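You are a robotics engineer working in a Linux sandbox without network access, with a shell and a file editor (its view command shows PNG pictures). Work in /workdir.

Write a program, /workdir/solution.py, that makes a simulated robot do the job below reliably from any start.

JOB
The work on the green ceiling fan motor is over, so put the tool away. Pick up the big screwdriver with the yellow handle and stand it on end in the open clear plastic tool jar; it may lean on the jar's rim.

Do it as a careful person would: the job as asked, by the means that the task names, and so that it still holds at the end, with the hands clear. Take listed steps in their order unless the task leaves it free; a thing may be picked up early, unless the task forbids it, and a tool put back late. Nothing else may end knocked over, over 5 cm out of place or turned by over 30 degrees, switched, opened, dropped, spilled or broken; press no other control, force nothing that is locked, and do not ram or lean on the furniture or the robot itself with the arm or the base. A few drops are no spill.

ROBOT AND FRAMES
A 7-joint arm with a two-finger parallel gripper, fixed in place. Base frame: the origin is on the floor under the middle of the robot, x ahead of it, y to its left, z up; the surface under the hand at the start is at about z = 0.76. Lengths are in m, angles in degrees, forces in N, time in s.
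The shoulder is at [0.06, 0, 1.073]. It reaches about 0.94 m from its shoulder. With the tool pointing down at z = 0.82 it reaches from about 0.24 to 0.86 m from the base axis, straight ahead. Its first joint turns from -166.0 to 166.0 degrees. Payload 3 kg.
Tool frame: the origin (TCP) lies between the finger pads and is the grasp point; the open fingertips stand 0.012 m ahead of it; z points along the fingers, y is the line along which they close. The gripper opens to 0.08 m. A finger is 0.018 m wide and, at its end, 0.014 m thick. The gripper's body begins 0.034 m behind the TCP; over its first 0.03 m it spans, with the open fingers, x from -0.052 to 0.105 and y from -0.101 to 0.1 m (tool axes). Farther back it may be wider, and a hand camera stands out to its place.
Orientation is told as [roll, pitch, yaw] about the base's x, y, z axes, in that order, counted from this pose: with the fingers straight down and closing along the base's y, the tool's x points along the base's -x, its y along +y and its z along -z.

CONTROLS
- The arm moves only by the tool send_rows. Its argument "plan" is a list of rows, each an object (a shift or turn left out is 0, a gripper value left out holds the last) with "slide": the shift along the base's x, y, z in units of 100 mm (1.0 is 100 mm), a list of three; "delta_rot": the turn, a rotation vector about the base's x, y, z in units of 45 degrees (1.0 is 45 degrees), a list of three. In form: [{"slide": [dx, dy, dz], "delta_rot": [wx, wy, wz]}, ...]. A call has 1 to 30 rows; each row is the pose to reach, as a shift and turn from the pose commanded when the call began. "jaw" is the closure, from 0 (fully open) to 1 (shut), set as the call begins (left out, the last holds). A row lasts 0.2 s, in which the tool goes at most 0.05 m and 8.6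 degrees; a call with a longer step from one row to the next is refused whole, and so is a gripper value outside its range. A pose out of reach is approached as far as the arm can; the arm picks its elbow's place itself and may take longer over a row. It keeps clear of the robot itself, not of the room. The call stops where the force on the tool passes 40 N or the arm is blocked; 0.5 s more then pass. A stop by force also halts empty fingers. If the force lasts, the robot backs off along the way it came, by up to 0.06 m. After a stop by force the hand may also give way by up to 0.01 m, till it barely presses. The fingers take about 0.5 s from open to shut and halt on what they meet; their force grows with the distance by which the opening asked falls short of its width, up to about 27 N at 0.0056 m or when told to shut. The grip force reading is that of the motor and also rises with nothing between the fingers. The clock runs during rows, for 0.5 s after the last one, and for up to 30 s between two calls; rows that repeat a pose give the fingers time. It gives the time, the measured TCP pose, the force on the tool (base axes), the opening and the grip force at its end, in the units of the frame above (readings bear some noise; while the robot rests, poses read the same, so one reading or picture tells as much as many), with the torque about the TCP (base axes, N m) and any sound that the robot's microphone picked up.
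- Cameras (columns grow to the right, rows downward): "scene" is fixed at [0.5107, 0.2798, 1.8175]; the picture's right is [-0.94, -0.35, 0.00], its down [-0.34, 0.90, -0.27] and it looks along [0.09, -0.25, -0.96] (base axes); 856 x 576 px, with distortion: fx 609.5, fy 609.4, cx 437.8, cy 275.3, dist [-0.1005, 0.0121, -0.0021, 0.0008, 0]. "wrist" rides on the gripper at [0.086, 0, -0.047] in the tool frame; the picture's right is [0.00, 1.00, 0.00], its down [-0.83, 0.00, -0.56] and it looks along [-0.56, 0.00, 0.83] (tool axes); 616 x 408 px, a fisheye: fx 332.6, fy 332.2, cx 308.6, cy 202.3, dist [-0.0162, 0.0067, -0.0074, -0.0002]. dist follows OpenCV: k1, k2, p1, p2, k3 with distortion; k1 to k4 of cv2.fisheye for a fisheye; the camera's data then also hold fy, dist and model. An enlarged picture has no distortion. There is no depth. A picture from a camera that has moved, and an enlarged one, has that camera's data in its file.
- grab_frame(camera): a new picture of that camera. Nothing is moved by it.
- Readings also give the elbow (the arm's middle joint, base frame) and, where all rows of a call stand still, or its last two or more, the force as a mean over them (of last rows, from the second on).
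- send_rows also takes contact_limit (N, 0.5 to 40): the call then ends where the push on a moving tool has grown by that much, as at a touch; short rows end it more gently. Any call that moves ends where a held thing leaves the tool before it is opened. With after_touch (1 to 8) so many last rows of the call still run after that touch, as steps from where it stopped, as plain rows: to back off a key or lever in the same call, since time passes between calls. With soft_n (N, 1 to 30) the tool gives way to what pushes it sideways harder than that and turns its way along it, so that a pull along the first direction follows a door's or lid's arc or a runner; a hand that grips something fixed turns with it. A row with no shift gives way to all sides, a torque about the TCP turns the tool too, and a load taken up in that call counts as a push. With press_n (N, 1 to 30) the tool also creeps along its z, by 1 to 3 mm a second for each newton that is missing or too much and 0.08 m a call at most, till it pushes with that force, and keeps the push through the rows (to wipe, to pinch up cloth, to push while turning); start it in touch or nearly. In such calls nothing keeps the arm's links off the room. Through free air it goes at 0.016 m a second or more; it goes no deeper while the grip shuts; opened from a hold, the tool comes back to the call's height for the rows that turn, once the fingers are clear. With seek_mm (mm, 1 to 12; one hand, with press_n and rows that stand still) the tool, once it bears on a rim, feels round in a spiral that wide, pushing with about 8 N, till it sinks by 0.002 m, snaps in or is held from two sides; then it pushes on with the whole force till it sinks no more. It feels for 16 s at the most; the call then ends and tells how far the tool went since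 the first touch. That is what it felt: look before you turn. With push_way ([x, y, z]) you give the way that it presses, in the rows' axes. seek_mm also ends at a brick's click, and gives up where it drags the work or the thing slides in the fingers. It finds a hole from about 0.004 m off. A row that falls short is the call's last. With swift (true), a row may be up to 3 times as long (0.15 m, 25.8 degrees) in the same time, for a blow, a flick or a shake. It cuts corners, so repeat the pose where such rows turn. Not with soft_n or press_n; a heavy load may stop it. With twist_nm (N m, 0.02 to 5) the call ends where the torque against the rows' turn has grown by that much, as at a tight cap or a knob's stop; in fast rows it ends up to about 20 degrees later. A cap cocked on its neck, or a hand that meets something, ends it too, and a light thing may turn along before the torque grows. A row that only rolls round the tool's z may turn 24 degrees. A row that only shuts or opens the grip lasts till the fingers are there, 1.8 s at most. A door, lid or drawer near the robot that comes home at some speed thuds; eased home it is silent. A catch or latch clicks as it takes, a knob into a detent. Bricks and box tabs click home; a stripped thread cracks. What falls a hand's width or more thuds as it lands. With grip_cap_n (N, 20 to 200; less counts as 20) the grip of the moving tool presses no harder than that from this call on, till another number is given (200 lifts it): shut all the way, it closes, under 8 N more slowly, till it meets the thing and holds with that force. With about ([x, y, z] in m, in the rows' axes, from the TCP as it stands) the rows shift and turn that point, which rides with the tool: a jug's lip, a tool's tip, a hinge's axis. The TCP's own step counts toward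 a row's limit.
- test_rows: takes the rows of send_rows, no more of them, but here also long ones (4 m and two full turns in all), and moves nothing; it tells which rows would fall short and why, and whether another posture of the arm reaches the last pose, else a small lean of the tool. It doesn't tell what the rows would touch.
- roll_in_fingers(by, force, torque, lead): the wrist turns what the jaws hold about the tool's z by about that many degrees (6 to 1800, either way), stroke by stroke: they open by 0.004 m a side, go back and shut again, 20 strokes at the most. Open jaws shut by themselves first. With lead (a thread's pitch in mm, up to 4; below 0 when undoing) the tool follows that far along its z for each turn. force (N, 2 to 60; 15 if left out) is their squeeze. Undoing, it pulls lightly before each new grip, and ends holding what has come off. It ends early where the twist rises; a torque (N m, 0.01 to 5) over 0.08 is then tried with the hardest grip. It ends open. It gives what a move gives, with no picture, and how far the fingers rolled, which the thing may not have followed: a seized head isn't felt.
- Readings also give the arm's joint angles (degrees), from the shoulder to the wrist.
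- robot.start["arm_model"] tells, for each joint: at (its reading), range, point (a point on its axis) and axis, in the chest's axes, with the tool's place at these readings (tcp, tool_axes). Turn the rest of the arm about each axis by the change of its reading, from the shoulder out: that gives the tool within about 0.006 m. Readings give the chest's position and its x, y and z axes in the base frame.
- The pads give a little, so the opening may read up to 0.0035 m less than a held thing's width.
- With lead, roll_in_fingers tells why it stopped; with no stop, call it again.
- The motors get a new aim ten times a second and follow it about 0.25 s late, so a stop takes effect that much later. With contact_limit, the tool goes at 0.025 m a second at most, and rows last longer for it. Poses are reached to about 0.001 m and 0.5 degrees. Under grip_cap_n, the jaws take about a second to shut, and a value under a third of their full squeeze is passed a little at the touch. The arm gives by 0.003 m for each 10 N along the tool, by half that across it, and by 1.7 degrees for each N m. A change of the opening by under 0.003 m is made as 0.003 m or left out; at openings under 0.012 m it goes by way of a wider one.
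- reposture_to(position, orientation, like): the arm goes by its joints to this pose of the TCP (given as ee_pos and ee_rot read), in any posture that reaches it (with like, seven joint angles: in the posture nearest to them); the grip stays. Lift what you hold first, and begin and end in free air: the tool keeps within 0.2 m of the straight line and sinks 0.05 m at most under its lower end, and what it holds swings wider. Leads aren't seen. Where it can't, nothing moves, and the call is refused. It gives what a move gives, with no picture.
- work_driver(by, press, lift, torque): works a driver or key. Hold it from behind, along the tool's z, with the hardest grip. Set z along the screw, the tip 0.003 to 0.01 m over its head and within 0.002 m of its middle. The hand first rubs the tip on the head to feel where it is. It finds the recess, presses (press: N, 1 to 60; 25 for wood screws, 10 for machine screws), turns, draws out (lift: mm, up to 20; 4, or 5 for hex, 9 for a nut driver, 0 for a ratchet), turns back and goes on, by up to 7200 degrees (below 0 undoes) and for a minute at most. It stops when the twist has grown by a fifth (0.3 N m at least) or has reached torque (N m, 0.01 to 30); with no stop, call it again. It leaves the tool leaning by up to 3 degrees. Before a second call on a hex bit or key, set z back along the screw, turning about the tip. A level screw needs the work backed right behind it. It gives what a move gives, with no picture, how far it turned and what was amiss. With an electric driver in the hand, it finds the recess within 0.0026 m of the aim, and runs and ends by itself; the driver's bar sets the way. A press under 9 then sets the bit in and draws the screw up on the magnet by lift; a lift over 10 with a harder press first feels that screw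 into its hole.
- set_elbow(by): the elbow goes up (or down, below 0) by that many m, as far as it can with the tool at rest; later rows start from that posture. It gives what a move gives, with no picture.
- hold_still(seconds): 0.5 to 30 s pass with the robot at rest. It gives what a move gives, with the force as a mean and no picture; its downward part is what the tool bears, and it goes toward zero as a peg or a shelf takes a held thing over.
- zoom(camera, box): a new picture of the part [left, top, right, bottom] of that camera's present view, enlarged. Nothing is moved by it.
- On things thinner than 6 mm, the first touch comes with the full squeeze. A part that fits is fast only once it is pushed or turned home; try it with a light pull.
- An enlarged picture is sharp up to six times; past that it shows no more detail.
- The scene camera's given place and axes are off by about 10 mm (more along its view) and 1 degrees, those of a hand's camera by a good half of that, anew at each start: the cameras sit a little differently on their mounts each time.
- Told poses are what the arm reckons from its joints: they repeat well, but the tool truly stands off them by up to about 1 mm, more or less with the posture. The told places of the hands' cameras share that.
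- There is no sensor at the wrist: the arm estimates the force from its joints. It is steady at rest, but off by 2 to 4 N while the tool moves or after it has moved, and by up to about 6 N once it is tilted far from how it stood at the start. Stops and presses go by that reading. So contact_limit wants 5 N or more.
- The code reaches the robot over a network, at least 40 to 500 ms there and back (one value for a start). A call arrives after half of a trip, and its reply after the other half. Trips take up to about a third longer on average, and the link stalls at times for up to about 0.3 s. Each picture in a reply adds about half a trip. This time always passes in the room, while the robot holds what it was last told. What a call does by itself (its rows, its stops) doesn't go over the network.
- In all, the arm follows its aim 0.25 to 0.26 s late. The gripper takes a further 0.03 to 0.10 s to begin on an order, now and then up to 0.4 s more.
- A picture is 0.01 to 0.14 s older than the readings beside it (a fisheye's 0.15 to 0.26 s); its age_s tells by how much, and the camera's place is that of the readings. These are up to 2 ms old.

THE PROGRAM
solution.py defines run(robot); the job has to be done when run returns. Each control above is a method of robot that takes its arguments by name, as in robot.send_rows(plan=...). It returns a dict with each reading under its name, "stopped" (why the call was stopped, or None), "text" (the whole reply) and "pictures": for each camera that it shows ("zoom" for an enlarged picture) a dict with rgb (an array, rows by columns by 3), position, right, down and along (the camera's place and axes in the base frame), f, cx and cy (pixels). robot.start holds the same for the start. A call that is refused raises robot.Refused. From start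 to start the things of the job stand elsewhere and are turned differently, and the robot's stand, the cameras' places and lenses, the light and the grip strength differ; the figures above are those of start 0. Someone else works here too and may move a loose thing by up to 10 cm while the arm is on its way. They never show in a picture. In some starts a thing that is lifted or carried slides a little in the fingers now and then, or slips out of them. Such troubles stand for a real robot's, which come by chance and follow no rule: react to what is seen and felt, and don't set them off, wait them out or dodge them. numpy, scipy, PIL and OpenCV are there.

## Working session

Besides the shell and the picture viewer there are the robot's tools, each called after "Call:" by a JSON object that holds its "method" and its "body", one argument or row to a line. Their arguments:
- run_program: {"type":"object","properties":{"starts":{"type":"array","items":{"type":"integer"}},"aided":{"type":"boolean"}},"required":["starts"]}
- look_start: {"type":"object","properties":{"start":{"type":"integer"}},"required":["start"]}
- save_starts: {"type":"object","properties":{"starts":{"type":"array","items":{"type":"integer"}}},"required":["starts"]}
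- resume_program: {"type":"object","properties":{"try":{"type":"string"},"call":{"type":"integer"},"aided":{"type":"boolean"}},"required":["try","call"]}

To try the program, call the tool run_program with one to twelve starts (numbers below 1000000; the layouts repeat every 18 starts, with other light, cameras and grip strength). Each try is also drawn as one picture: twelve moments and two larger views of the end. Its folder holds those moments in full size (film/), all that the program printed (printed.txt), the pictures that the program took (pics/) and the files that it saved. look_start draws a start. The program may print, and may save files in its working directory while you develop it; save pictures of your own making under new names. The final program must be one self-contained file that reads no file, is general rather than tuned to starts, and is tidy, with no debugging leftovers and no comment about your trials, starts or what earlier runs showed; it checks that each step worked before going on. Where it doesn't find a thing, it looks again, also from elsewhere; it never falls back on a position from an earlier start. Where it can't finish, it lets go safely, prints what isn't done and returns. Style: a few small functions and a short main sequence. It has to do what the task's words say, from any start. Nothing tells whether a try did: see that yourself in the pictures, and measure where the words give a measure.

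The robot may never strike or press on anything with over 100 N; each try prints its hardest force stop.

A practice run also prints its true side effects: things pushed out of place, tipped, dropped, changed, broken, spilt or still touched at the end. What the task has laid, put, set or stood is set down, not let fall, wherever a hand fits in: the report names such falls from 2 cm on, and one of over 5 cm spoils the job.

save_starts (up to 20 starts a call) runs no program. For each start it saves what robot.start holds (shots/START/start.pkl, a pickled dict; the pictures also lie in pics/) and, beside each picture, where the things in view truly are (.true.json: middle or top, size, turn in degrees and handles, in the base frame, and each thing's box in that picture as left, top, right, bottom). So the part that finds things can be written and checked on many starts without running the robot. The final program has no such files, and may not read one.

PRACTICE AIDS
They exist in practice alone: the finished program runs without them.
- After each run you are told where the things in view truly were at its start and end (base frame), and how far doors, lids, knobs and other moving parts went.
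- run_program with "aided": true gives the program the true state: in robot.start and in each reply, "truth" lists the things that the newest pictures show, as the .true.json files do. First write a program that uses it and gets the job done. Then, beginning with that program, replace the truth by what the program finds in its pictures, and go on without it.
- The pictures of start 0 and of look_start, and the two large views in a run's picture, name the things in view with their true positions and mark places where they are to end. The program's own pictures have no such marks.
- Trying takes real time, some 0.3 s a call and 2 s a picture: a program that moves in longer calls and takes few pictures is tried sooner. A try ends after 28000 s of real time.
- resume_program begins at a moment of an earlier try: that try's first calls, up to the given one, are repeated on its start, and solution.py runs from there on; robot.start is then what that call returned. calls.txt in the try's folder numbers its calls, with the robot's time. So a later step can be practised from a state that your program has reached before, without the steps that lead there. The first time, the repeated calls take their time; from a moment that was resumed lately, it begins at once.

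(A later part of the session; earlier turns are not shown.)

View /workdir/pics/m_scene0.png

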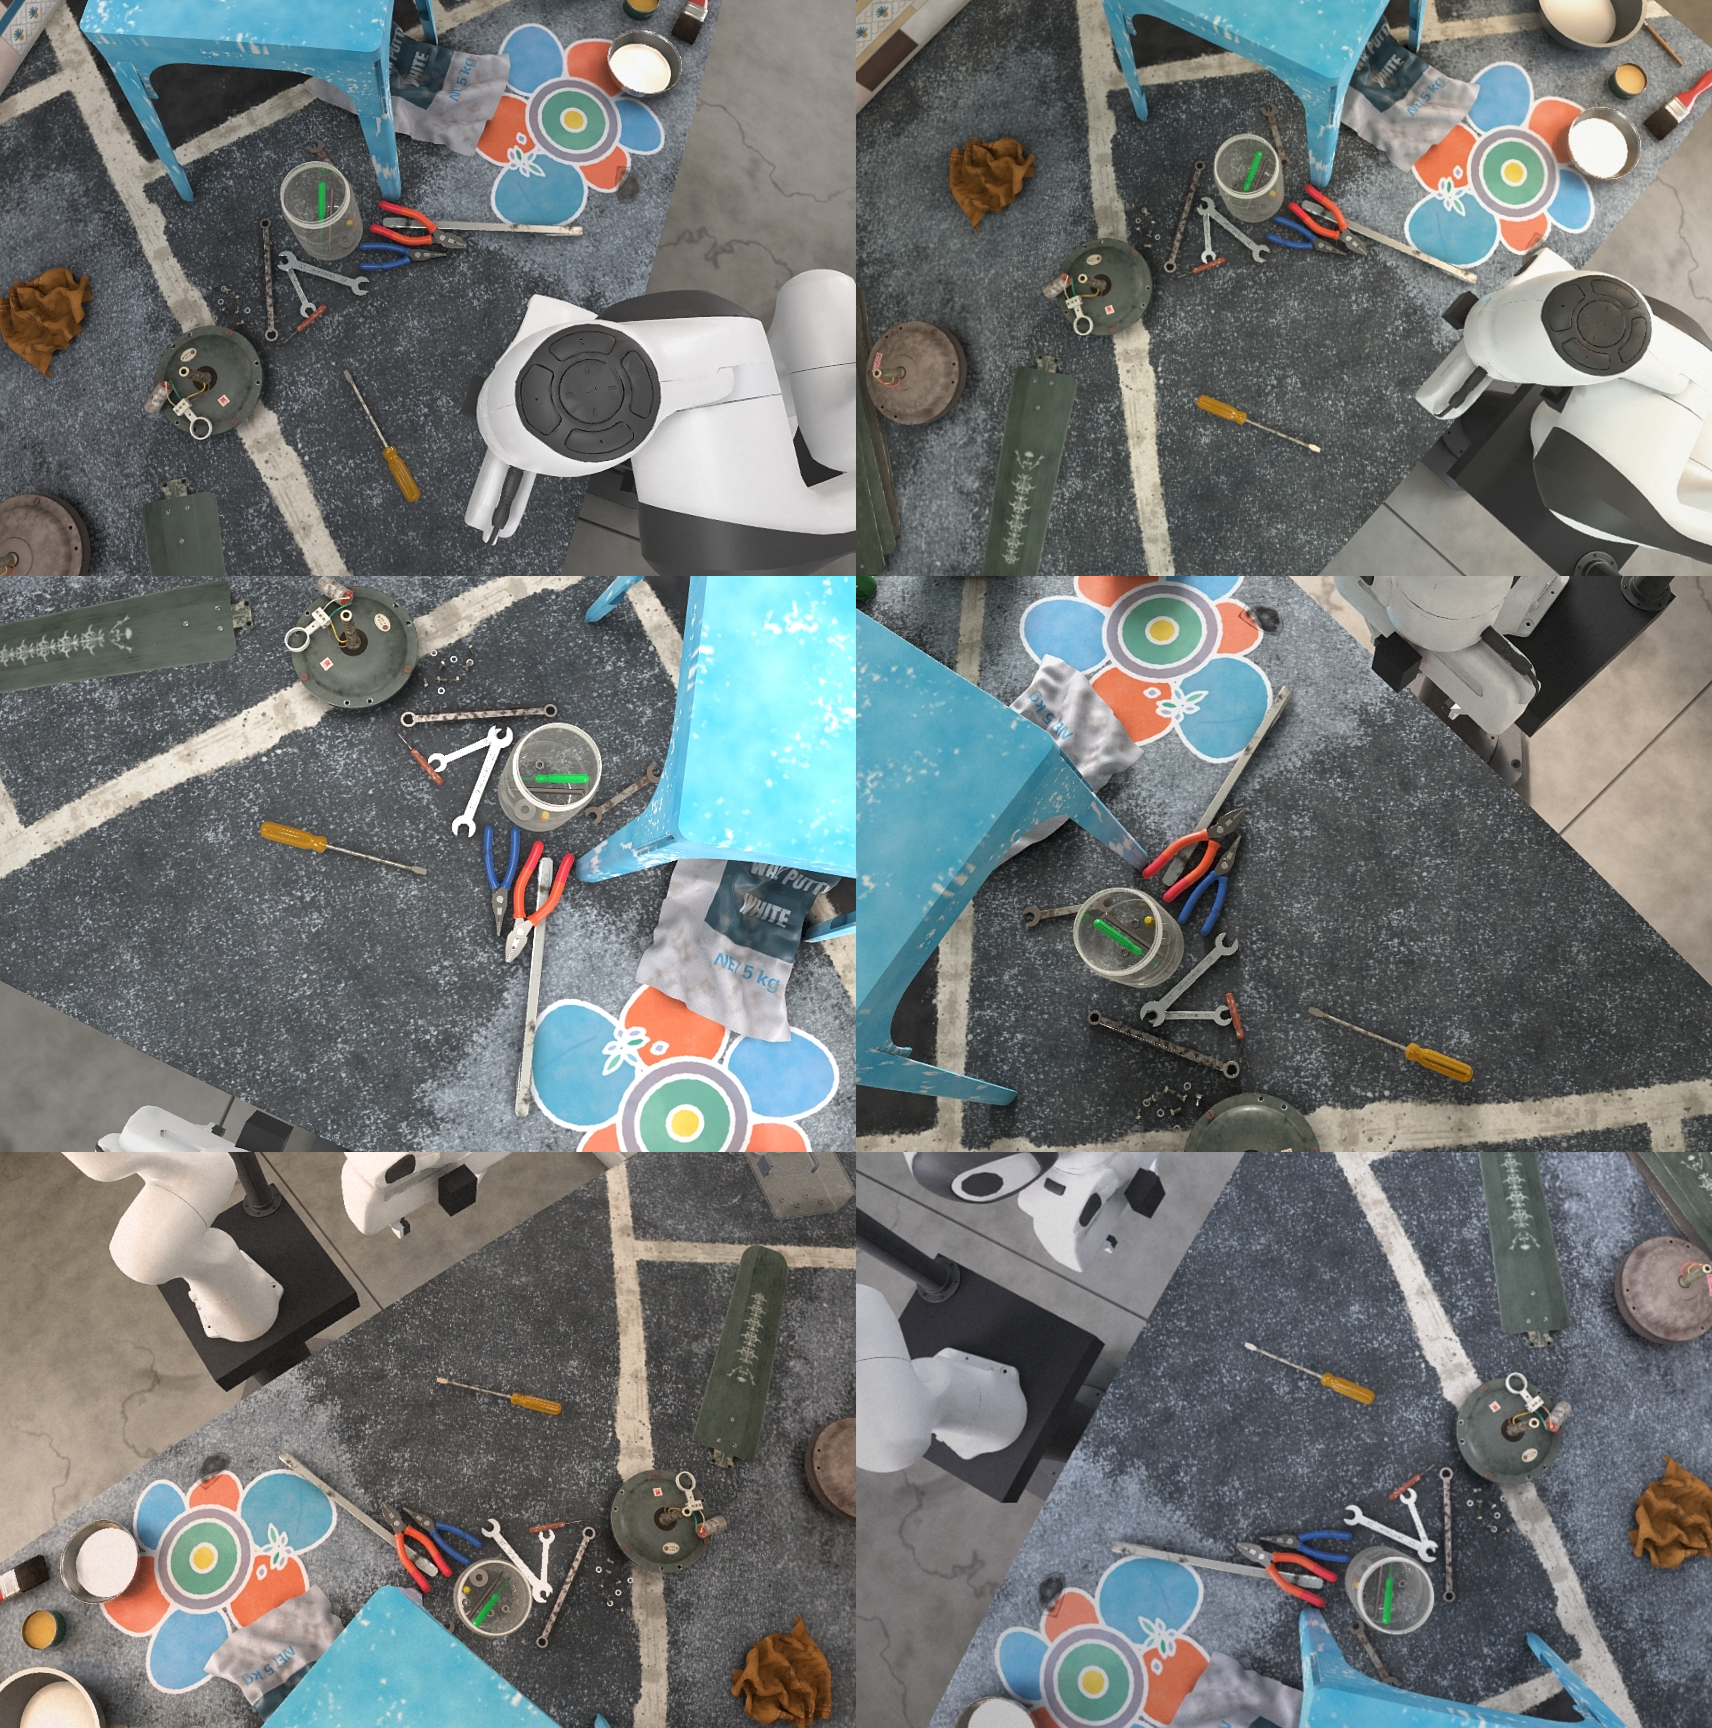

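View /workdir/pics/m_scene1.png

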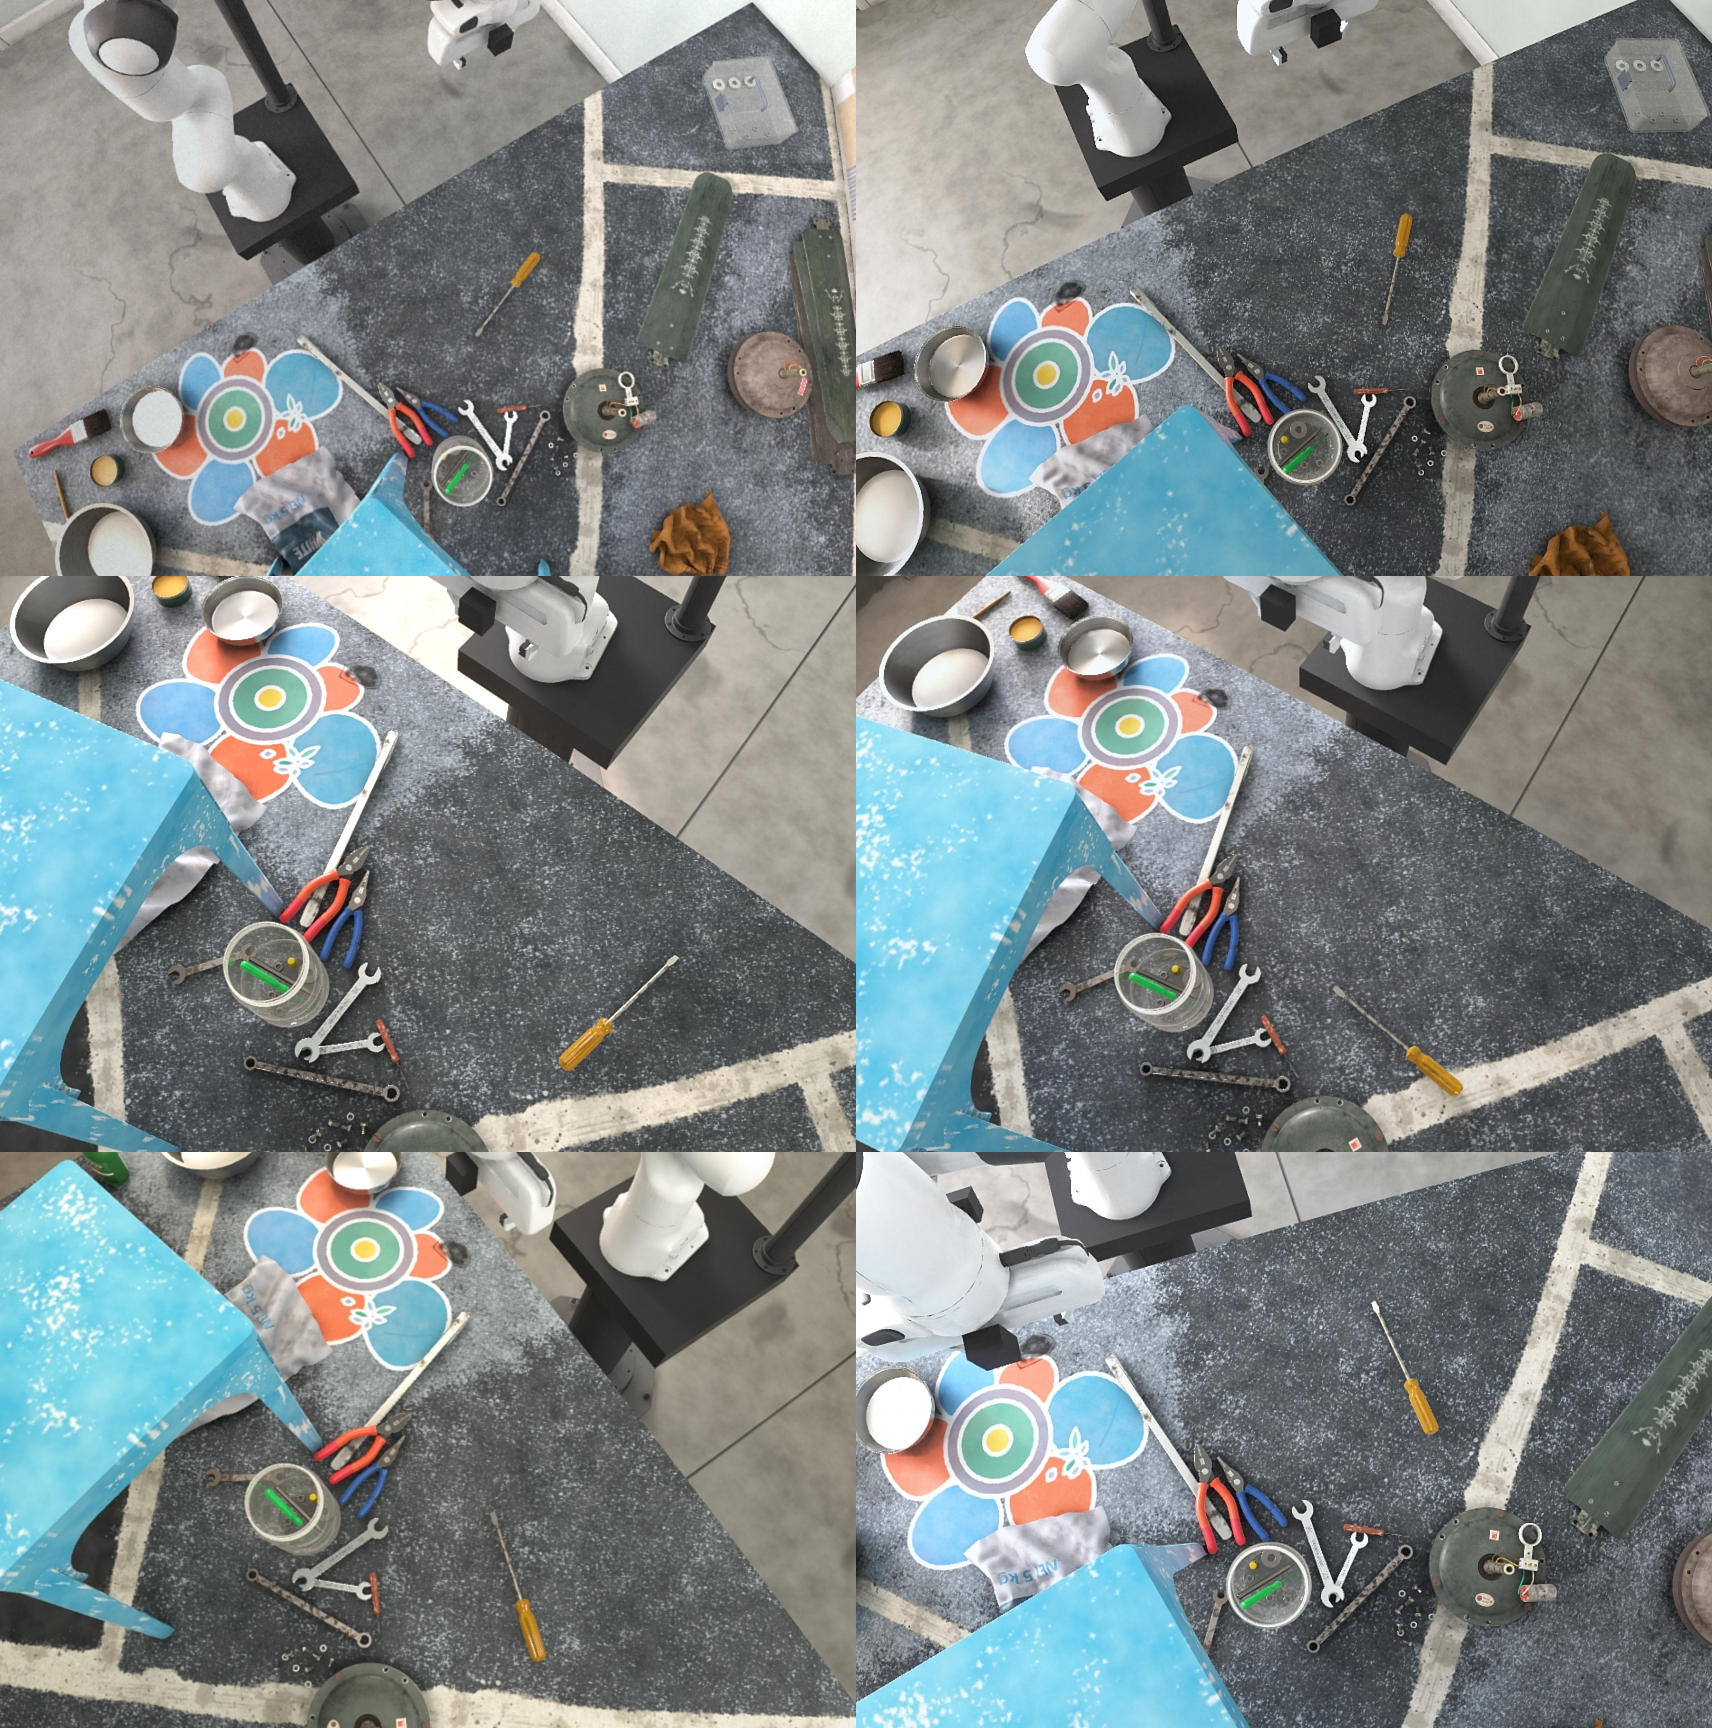

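View /workdir/pics/m_scene2.png

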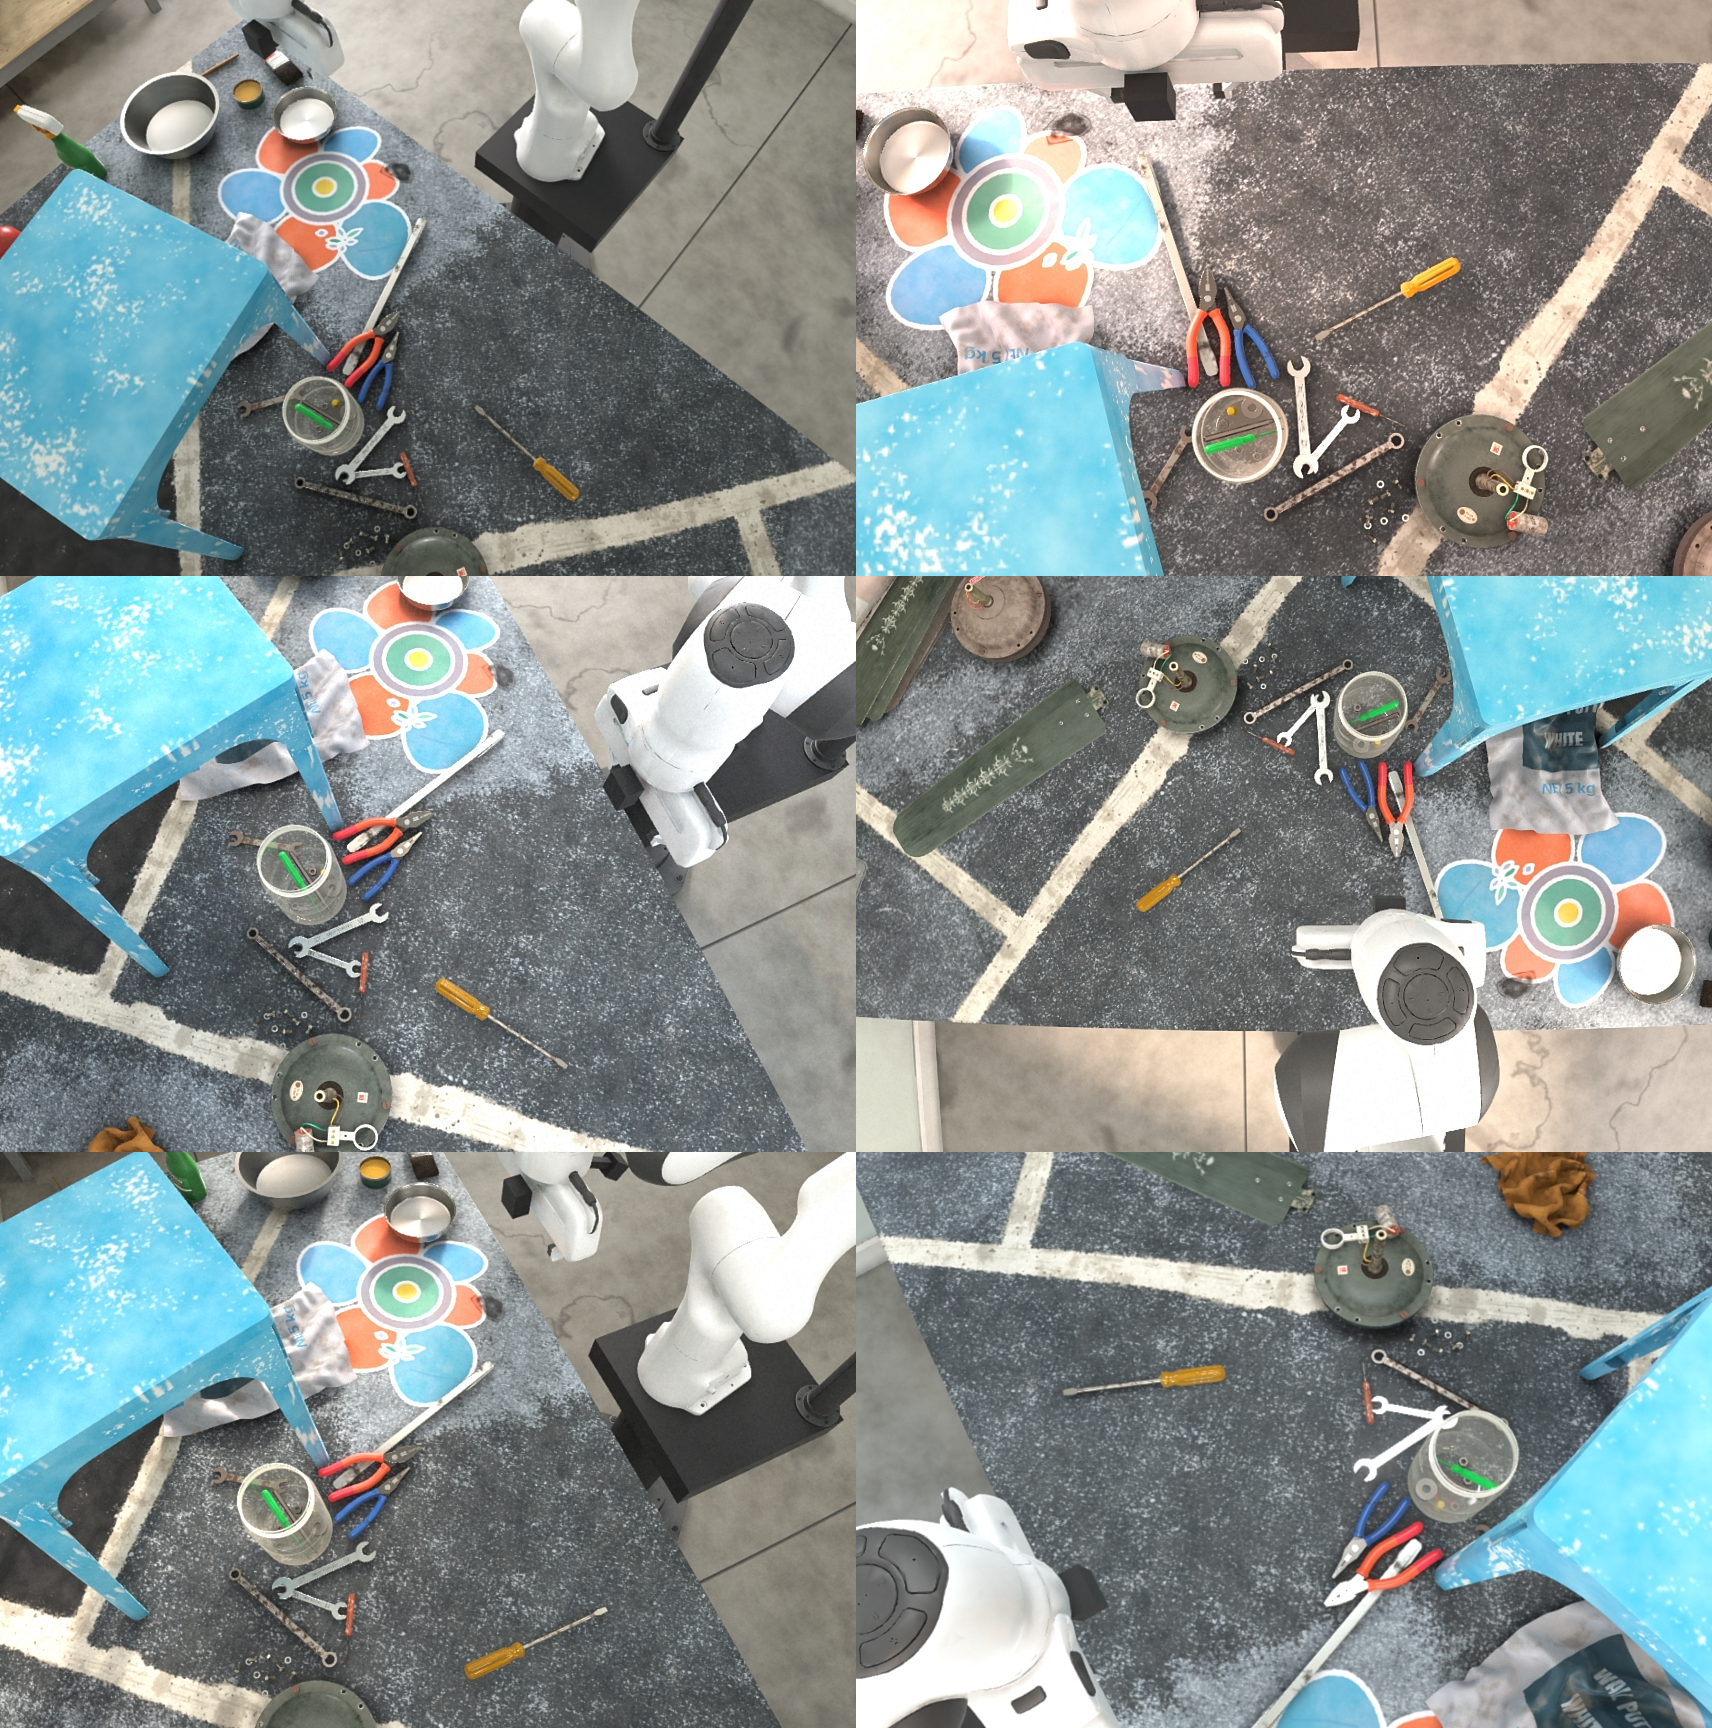

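View /workdir/pics/m_wrist0.png

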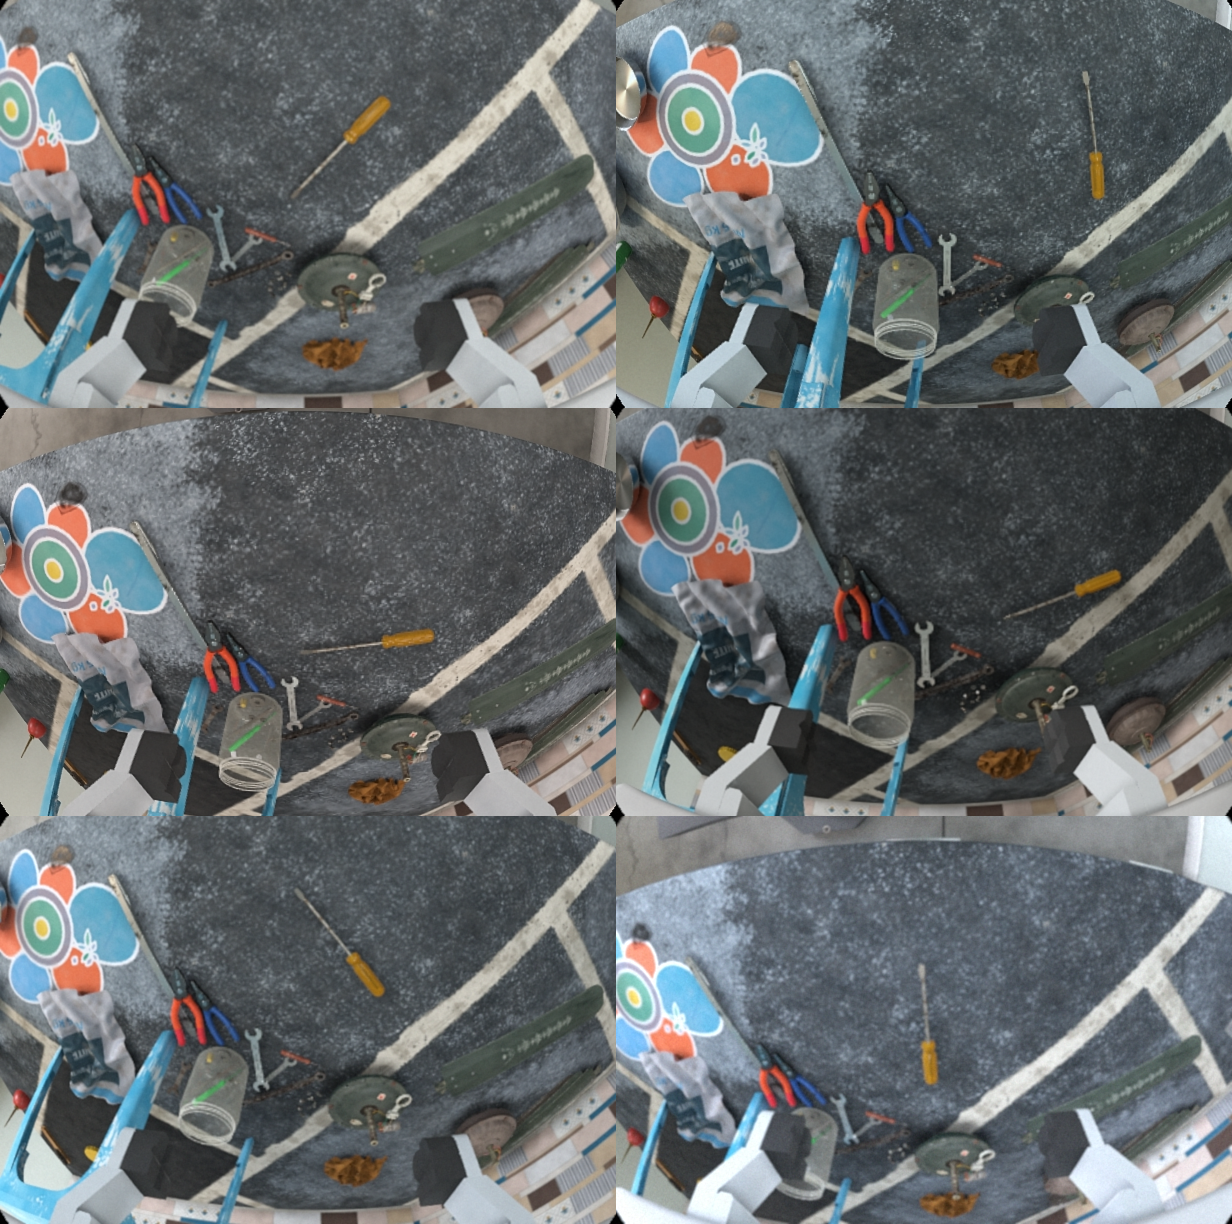

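```bash
mkdir -p /workdir/dev; cd /workdir; cat > dev/cam.py <<'E'
import numpy as np, cv2, pickle, json
def load(i): return pickle.load(open(f'/workdir/shots/{i}/start.pkl','rb'))
def truth(i):
    return {t['name']:t for t in json.load(open(f'/workdir/shots/{i}/pics/000_scene.true.json'))['things']}
def loadpic(path):
    p=json.load(open(path+'.json')); p={k:(np.array(v) if isinstance(v,list) else v) for k,v in p.items()}
    p['rgb']=cv2.imread(path+'.png')[:,:,::-1].copy(); return p
def axes(p): return np.array([p['right'],p['down'],p['along']],float)
def project(p,X):
    X=np.asarray(X,float); c=(X-p['position'])@axes(p).T
    x,y,z=c[...,0],c[...,1],c[...,2]
    d=p.get('dist'); m=p.get('model')
    if m=='fisheye':
        r=np.hypot(x,y)+1e-12; t=np.arctan2(r,z); t2=t*t
        s=t*(1+t2*(d[0]+t2*(d[1]+t2*(d[2]+t2*d[3]))))/r; u,v=x*s,y*s
    else:
        u,v=x/z,y/z
        if d is not None:
            r2=u*u+v*v; k=1+r2*(d[0]+r2*(d[1]+r2*d[4]))
            u,v=u*k+2*d[2]*u*v+d[3]*(r2+2*u*u), v*k+d[2]*(r2+2*v*v)+2*d[3]*u*v
    return np.stack([p['cx']+p['f']*u,p['cy']+p.get('fy',p['f'])*v],-1)
def rays(p,uv):
    uv=np.asarray(uv,float).reshape(-1,2)
    K=np.array([[p['f'],0,p['cx']],[0,p.get('fy',p['f']),p['cy']],[0,0,1]])
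    d=p.get('dist')
    if p.get('model')=='fisheye': n=cv2.fisheye.undistortPoints(uv[:,None],K,np.array(d,float))[:,0]
    else: n=cv2.undistortPoints(uv[:,None],K,None if d is None else np.array(d,float))[:,0]
    r=np.c_[n,np.ones(len(n))]@axes(p); return r/np.linalg.norm(r,axis=1,keepdims=True)
def onz(p,uv,z):
    r=rays(p,uv); return p['position']+r*((z-p['position'][2])/r[:,2])[:,None]
def tri(os,ds):
    A=np.zeros((3,3));b=np.zeros(3)
    for o,d in zip(os,ds):
        M=np.eye(3)-np.outer(d,d);A+=M;b+=M@o
    x=np.linalg.solve(A,b)
    return x,[round(float(np.linalg.norm(np.cross(x-o,d))),4) for o,d in zip(os,ds)]
E
cat > dev/t1.py <<'E'
from cam import *
def T(obs):
    os=[];ds=[]
    for i,uv in obs:
        p=load(i)['pictures']['scene']; j=np.array(truth(i)['plastic jar']['centre']); j[2]=0
        os.append(p['position']-j); ds.append(rays(p,uv)[0])
    print(tri(os,ds))
print('top near corner')
T([(0,(385,50)),(1,(1343-856,75)),(2,(682,838-576)),(3,(1058-856,742-576)),(4,(385,1587-1152)),(7,(1184-856,406)),(8,(195,765-576)),(9,(1078-856,785-576)),(12,(265,268)),(13,(1088-856,346))])
print('foot')
T([(0,(392,197)),(1,(1318-856,183)),(2,(580,877-576)),(3,(1148-856,872-576)),(8,(280,912-576)),(9,(1160-856,922-576)),(12,(333,362)),(13,(1185-856,378))])
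print('far foot')
T([(0,(187,199)),(1,(1141-856,120)),(3,(1015-856,1098-576)),(12,(241,553)),(14,(163,972-576))])
print('top far corner')
T([(0,(83,28)),(12,(105,537)),(14,(15,870-576))])
print('motor')
T([(0,(184,372)),(2,(347,622-576)),(13,(1503-856,489)),(14,(320,1096-576))])
E
cd dev; python3 t1.py
python3 -c "
import cv2,numpy as np
a=[]
for i,b in [(8,(200,320,360,480)),(13,(305,355,465,515)),(0,(240,130,400,290))]:
    im=cv2.imread(f'../shots/{i}/pics/000_scene.png')[b[1]:b[3],b[0]:b[2]]; a.append(cv2.resize(im,None,fx=3.5,fy=3.5,interpolation=cv2.INTER_CUBIC))
cv2.imwrite('../pics/jars.png',np.hstack(a))"
```

```text
top near corner
(array([-0.09172295, -0.09927897,  1.19809769]), [0.0106, 0.0066, 0.0086, 0.0142, 0.0114, 0.0062, 0.0115, 0.0108, 0.0068, 0.0024])
foot
(array([-0.08457031, -0.08792766,  0.75710983]), [0.0205, 0.0068, 0.025, 0.0268, 0.0172, 0.0123, 0.0159, 0.0069])
far foot
(array([0.24213529, 0.06691658, 0.84736087]), [0.0173, 0.0245, 0.0141, 0.0106, 0.0206])
top far corner
(array([0.21645819, 0.03958596, 1.27000004]), [0.0033, 0.0105, 0.0084])
motor
(array([0.07192761, 0.32919267, 0.93071263]), [0.0235, 0.025, 0.0081, 0.022])
```

View /workdir/pics/jars.png

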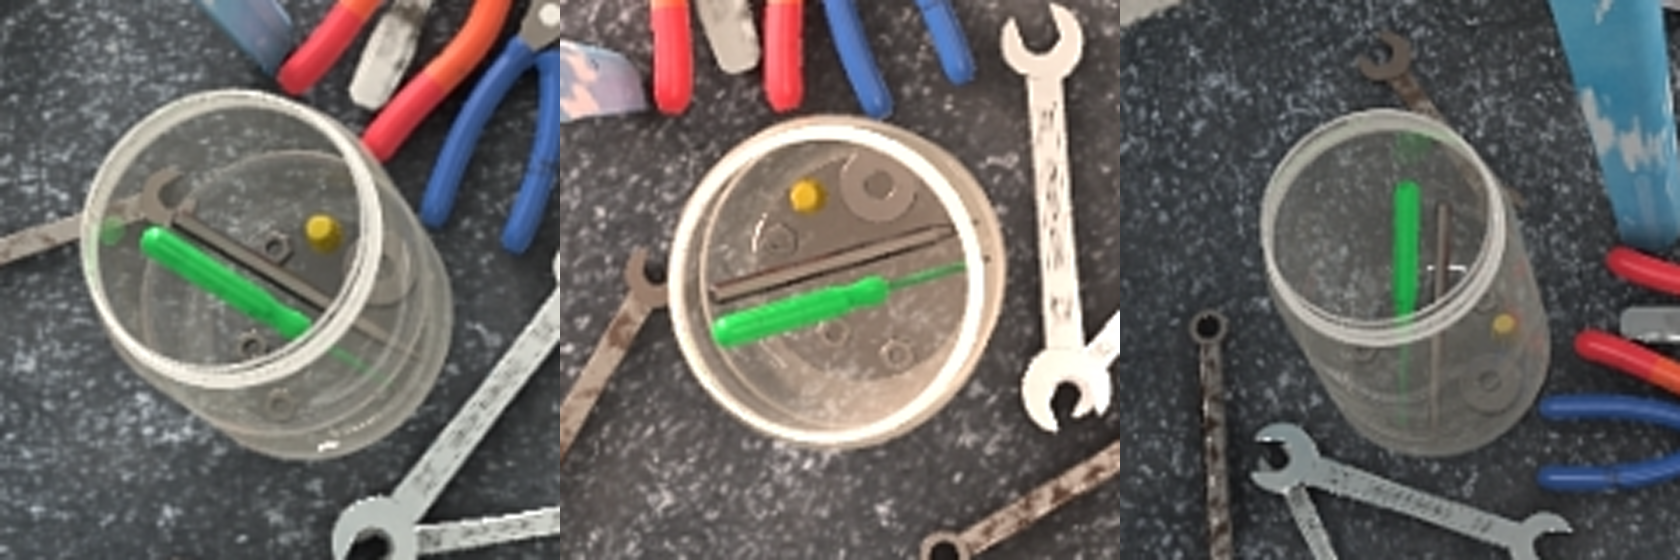

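```bash
cd /workdir/dev; cat > kin.py <<'E'
import numpy as np
from scipy.spatial.transform import Rotation as Rot
from scipy.optimize import least_squares
R0=np.diag([-1.,1,-1])
class Arm:
    def __init__(s,start):
        m=start['arm_model']; s.at=np.array(m['at']); s.rng=np.array(m['range']); c=np.array(start['chest position'])
        s.pt=np.array(m['point'])+c; s.ax=np.array(m['axis']); s.ax/=np.linalg.norm(s.ax,axis=1,keepdims=True)
        s.tcp=np.array(m['tcp'])+c; s.R=np.array(m['tool_axes']).T
    def fk(s,q,pts=False):
        Rs=Rot.from_rotvec(s.ax*np.radians(q-s.at)[:,None]).as_matrix()
        R=np.eye(3);t=np.zeros(3);P=[]
        for Ri,p in zip(Rs,s.pt):
            P.append(R@p+t)
            t=t+R@(p-Ri@p);R=R@Ri
        if pts: return np.array(P)
        return R@s.tcp+t,R@s.R
    def ik(s,p,R,q0,w=0.02):
        mid=s.rng.mean(1);half=(s.rng[:,1]-s.rng[:,0])/2
        def f(q):
            a,B=s.fk(q)
            marg=np.minimum(q-s.rng[:,0],s.rng[:,1]-q)
            return np.r_[(a-p)*100,Rot.from_matrix(B@R.T).as_rotvec()*30,w*np.maximum(0,30-marg)*.5,w*.05*(q[2])]
        r=least_squares(f,np.clip(q0,s.rng[:,0]+1,s.rng[:,1]-1),bounds=(s.rng[:,0],s.rng[:,1]))
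        return r.x,np.linalg.norm(r.fun[:6])
def ori(az,down):
    """tool z at azimuth az, 'down' degrees below level, tool x up"""
    a,d=np.radians([az,down]); z=np.array([np.cos(a)*np.cos(d),np.sin(a)*np.cos(d),-np.sin(d)])
    x=np.array([np.cos(a)*np.sin(d),np.sin(a)*np.sin(d),np.cos(d)])
    return np.c_[x,np.cross(z,x),z]
E
cat > t2.py <<'E'
from kin import *; from cam import *
np.set_printoptions(precision=3,suppress=True,linewidth=150)
A=Arm(load(0))
for jar in [(0.815,-0.033),(0.865,0.117),(0.865,0.017)]:
  for az in [-90,-66,-45]:
    for z,d in [(1.2,12),(0.98,12),(0.98,25)]:
        q,e=A.ik(np.array([*jar,z]),ori(az,d),np.array([20,20,0,90,-60,60,-90.]))
        P=A.fk(q,True)
        print(jar,az,z,d,q.round(0),round(e,3),'elbow',P[3],'wrist',P[4])
print()
for i in range(18):
    t=truth(i)['yellow screwdriver']; a=np.radians(t['yaw']); g=np.array(t['centre'])-0.095*np.array([np.cos(a),np.sin(a),0])
    R=ori(t['yaw']+180,90+12)
    for q7 in (-180,90):
        q,e=A.ik(g,R,np.array([30,30,0,100,0,50,q7]))
        print(i,t['yaw'],q.round(0),round(e,3))
E
python3 t2.py
```

```text
(0.815, -0.033) -90 1.2 12 [ 14.  52.  -0.  43. -77. 103. -82.] 0.0 elbow [0.35  0.073 1.205] wrist [0.728 0.167 1.255]
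(0.815, -0.033) -90 0.98 12 [ 13.  60.  -0.  56. -73.  96. -62.] 0.0 elbow [0.367 0.073 1.159] wrist [0.738 0.161 1.064]
(0.815, -0.033) -90 0.98 25 [ 12.  55.   0.  59. -63.  89. -63.] 0.0 elbow [0.36  0.061 1.186] wrist [0.736 0.138 1.103]
(0.815, -0.033) -66 1.2 12 [ 11.  27.  -0.  82. -83.  74. -73.] 0.0 elbow [0.275 0.041 1.316] wrist [0.658 0.113 1.268]
(0.815, -0.033) -66 0.98 12 [ 10.  42.  -0.  87. -89.  72. -53.] 0.0 elbow [0.328 0.05  1.252] wrist [0.673 0.113 1.075]
(0.815, -0.033) -66 0.98 25 [  8.  39.  -0.  87. -77.  64. -60.] 0.0 elbow [0.321 0.038 1.266] wrist [0.676 0.091 1.107]
(0.815, -0.033) -45 1.2 12 [  5.  18.  -0.  96. -94.  49. -69.] 0.0 elbow [0.234 0.015 1.349] wrist [0.618 0.047 1.273]
(0.815, -0.033) -45 0.98 12 [   6.   34.   -0.   99. -110.   54.  -44.] 0.0 elbow [0.304 0.024 1.289] wrist [0.638 0.058 1.085]
(0.815, -0.033) -45 0.98 25 [  3.  32.  -0.  98. -96.  43. -57.] 0.0 elbow [0.298 0.014 1.296] wrist [0.644 0.033 1.111]
(0.865, 0.117) -90 1.2 12 [ 39.  77. -85.  27.  -0.  96. -97.] 6.65 elbow [0.352 0.131 1.138] wrist [0.704 0.288 1.216]
(0.865, 0.117) -90 0.98 12 [ 38.  89. -74.  27.  -1.  94. -82.] 5.302 elbow [0.359 0.131 1.057] wrist [0.718 0.289 1.038]
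(0.865, 0.117) -90 0.98 25 [ 36.  83. -63.  27.  -1.  93. -80.] 4.679 elbow [0.362 0.125 1.076] wrist [0.725 0.275 1.079]
(0.865, 0.117) -66 1.2 12 [ 22.  56.  -0.  37. -78.  88. -88.] 0.0 elbow [0.345 0.118 1.182] wrist [0.703 0.266 1.247]
(0.865, 0.117) -66 0.98 12 [ 22.  63.  -0.  51. -80.  83. -66.] 0.0 elbow [0.356 0.119 1.142] wrist [0.712 0.263 1.058]
(0.865, 0.117) -66 0.98 25 [ 20.  60.  -0.  53. -68.  78. -71.] 0.0 elbow [0.355 0.109 1.162] wrist [0.718 0.244 1.093]
(0.865, 0.117) -45 1.2 12 [ 18.  34.  -0.  73. -85.  61. -78.] 0.0 elbow [0.291 0.075 1.291] wrist [0.664 0.197 1.261]
(0.865, 0.117) -45 0.98 12 [ 18.  47.  -0.  78. -96.  61. -56.] 0.0 elbow [0.334 0.089 1.226] wrist [0.677 0.201 1.071]
(0.865, 0.117) -45 0.98 25 [ 16.  45.  -0.  77. -81.  53. -67.] 0.0 elbow [0.332 0.079 1.236] wrist [0.685 0.182 1.099]
(0.865, 0.017) -90 1.2 12 [ 32.  76. -84.  27.  -1.  92. -98.] 3.885 elbow [0.366 0.094 1.14 ] wrist [0.733 0.206 1.22 ]
(0.865, 0.017) -90 0.98 12 [ 31.  89. -74.  27.  -3.  91. -83.] 2.527 elbow [0.372 0.094 1.056] wrist [0.748 0.207 1.035]
(0.865, 0.017) -90 0.98 25 [ 29.  83. -63.  27.  -2.  90. -83.] 2.062 elbow [0.375 0.088 1.075] wrist [0.753 0.192 1.076]
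(0.865, 0.017) -66 1.2 12 [ 14.  42.  -0.  60. -80.  78. -81.] 0.0 elbow [0.324 0.067 1.253] wrist [0.705 0.164 1.257]
(0.865, 0.017) -66 0.98 12 [ 14.  54.  -0.  67. -85.  75. -61.] 0.0 elbow [0.355 0.073 1.192] wrist [0.716 0.163 1.065]
(0.865, 0.017) -66 0.98 25 [ 12.  51.  -0.  67. -72.  69. -68.] 0.0 elbow [0.351 0.063 1.207] wrist [0.72  0.142 1.098]
(0.865, 0.017) -45 1.2 12 [  9.  28.  -0.  81. -89.  52. -75.] 0.0 elbow [0.28  0.035 1.312] wrist [0.665 0.097 1.265]
(0.865, 0.017) -45 0.98 12 [   9.   43.   -0.   85. -103.   55.  -52.] 0.0 elbow [0.332 0.045 1.248] wrist [0.681 0.103 1.076]
(0.865, 0.017) -45 0.98 25 [  7.  41.  -0.  84. -88.  46. -64.] 0.0 elbow [0.329 0.035 1.255] wrist [0.688 0.082 1.102]

0 -40.0 [  -8.   46.   44.  123.  -90.   42. -209.] 7.447
0 -40.0 [ 52.  34. -15. 123. -10.  22.  89.] 0.0
1 -160.0 [  37.   53.    0.   81.    4.   58. -165.] 0.0
1 -160.0 [ 85.  67. -59. 108.  90.  60. 119.] 18.348
2 -81.0 [   1.   75.   61.   78.  -73.   77. -207.] 0.008
2 -81.0 [ 80.  74. -58.  79.  52.  64.  99.] 0.003
3 -65.0 [   3.   82.   68.   74.  -90.   77. -209.] 7.356
3 -65.0 [ 61.  76. -40.  51.  31.  66.  98.] 0.005
4 -141.0 [  27.   49.    9.   88.   -9.   55. -179.] 0.0
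4 -141.0 [ 90.  91. -81.  98.  90.  87. 119.] 9.459
5 -176.0 [  29.   50.    0.   86.    6.   55. -159.] 0.0
5 -176.0 [ 43.  44.  -9. 113.  90.  11. 119.] 19.754
6 -71.0 [  -3.   85.   74.   82.  -90.   85. -209.] 0.944
6 -71.0 [ 83.  71. -55.  82.  49.  60.  93.] 0.001
7 -43.0 [  -5.   60.   53.  108.  -90.   55. -209.] 9.062
7 -43.0 [ 54.  45. -15. 101.  -3.  34.  89.] 0.0
8 170.0 [  37.   60.    0.   68.   10.   61. -139.] 0.0
8 170.0 [ 25.  62.  20.  69. 164. -33.  56.] 16.076
9 -97.0 [  20.   93.   78.   33.  -89.   89. -209.] 2.782
9 -97.0 [ 62.  99. -94.  38.  89.  88. 119.] 3.211
10 -107.0 [  37.   82.   12.   27.  -19.   81. -209.] 0.883
10 -107.0 [ 73.  98. -90.  56.  90.  89. 119.] 4.41
11 -174.0 [  32.   55.    0.   77.    6.   59. -157.] 0.0
11 -174.0 [ 40.  46.  -2. 109.  90.   6. 119.] 20.814
12 -92.0 [  11.   76.   55.   64.  -65.   78. -202.] 0.008
12 -92.0 [ 75.  79. -60.  64.  54.  73. 114.] 0.008
13 -64.0 [ -24.   72.   68.  108.  -90.   74. -209.] 3.622
13 -64.0 [ 63.  45. -31. 109.  17.  34.  89.] 0.0
14 124.0 [  24.   56.   -0.   77.   15.   50. -111.] 0.0
14 124.0 [ 10.  64.  23.  67. 164. -33.  88.] 13.338
15 -53.0 [  -4.   78.   70.  100.  -90.   78. -209.] 2.841
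15 -53.0 [ 84.  52. -37. 100.  27.  42.  89.] 0.0
16 180.0 [  29.   48.    0.   90.    7.   52. -156.] 0.0
16 180.0 [ 18.  57.  17.  81. 164. -33.  40.] 13.618
17 157.0 [  32.   55.    0.   78.   12.   55. -133.] 0.0
17 157.0 [ 19.  61.  21.  72. 164. -33.  64.] 14.463
```

```bash
cd /workdir; cat > dev/explore1.py <<'E'
import numpy as np, pickle
from scipy.spatial.transform import Rotation as Rot
R0=np.diag([-1.,1,-1])
def ori(az,down):
    a,d=np.radians([az,down]); z=np.array([np.cos(a)*np.cos(d),np.sin(a)*np.cos(d),-np.sin(d)])
    x=np.array([np.cos(a)*np.sin(d),np.sin(a)*np.sin(d),np.cos(d)])
    return np.c_[x,np.cross(z,x),z]
class H:
    def __init__(s,r): s.r=r; s.last=r.start; s.az=180.; s.dn=90.
    def pose(s): return np.array(s.last['ee_pos']),Rot.from_euler('xyz',s.last['ee_rot'],degrees=True).as_matrix()@R0
    def go(s,p,az=None,dn=None,step=0.04,**k):
        az=s.az if az is None else az; dn=s.dn if dn is None else dn
        p0,Ra=s.pose(); p=np.array(p,float)
        n=int(max(np.linalg.norm(p-p0)/step,np.hypot(az-s.az,dn-s.dn)/7.5))+1
        P=[(p0+(p-p0)*t,ori(s.az+(az-s.az)*t,s.dn+(dn-s.dn)*t)) for t in np.arange(1,n+1)/n]
        for i in range(0,n,30):
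            p0,Ra=s.pose()
            s.last=s.r.send_rows(plan=[{'slide':list((a-p0)*10),'delta_rot':list(Rot.from_matrix(B@Ra.T).as_rotvec(degrees=True)/45)} for a,B in P[i:i+30]],**k)
        s.az,s.dn=az,dn
        print('go',p.round(3),az,dn,'->',s.last['text'].replace('\n',' | '),list(s.last['pictures']))
    def jaw(s,j):
        s.last=s.r.send_rows(plan=[{}],jaw=j); print('jaw',s.last['text'].replace('\n',' | '))
def run(robot):
    h=H(robot)
    T={t['name']:t for t in (robot.start['truth']['things'] if isinstance(robot.start['truth'],dict) else robot.start['truth'])}
    jar=np.array(T['plastic jar']['centre']); jar[2]=0
    sd=T['yellow screwdriver']; a=np.radians(sd['yaw']); u=np.array([np.cos(a),np.sin(a),0])
    g=np.array(sd['centre'])-0.095*u; az=sd['yaw']+180
    h.go(jar+[-0.2,0.2,1.2],300,40); robot.grab_frame(camera='wrist')
    h.go(jar+[-0.07,0.17,1.2],294,12); robot.grab_frame(camera='wrist'); robot.grab_frame(camera='scene')
    h.go(jar+[-0.07,0.17,1.05],294,12); robot.grab_frame(camera='wrist')
    h.go(jar+[-0.25,0.1,1.1],330,10); robot.grab_frame(camera='wrist')
    h.go(g+[0,0,0.3],300,90)
    h.go(g+[0,0,0.2],az,102); robot.grab_frame(camera='wrist')
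    h.go(g+[0,0,0.08]); robot.grab_frame(camera='wrist')
    h.go(g+[0,0,0.005],contact_limit=8); robot.grab_frame(camera='wrist')
    h.jaw(1); robot.grab_frame(camera='wrist')
    h.go(g+[0,0,0.08]); robot.grab_frame(camera='wrist')
    h.go([0.55,0.25,1.05]); h.go([0.58,0.2,1.1],294)
    h.go([0.62,0.2,1.2],294,12); robot.grab_frame(camera='wrist'); robot.grab_frame(camera='scene')
    h.go(jar+[-0.06,0.13,1.2],294,12); robot.grab_frame(camera='wrist')
    h.go(jar+[-0.008,0.018,1.2],294,12); robot.grab_frame(camera='wrist'); robot.grab_frame(camera='scene')
E
cp dev/explore1.py solution.py
```

```text
(no output)
```

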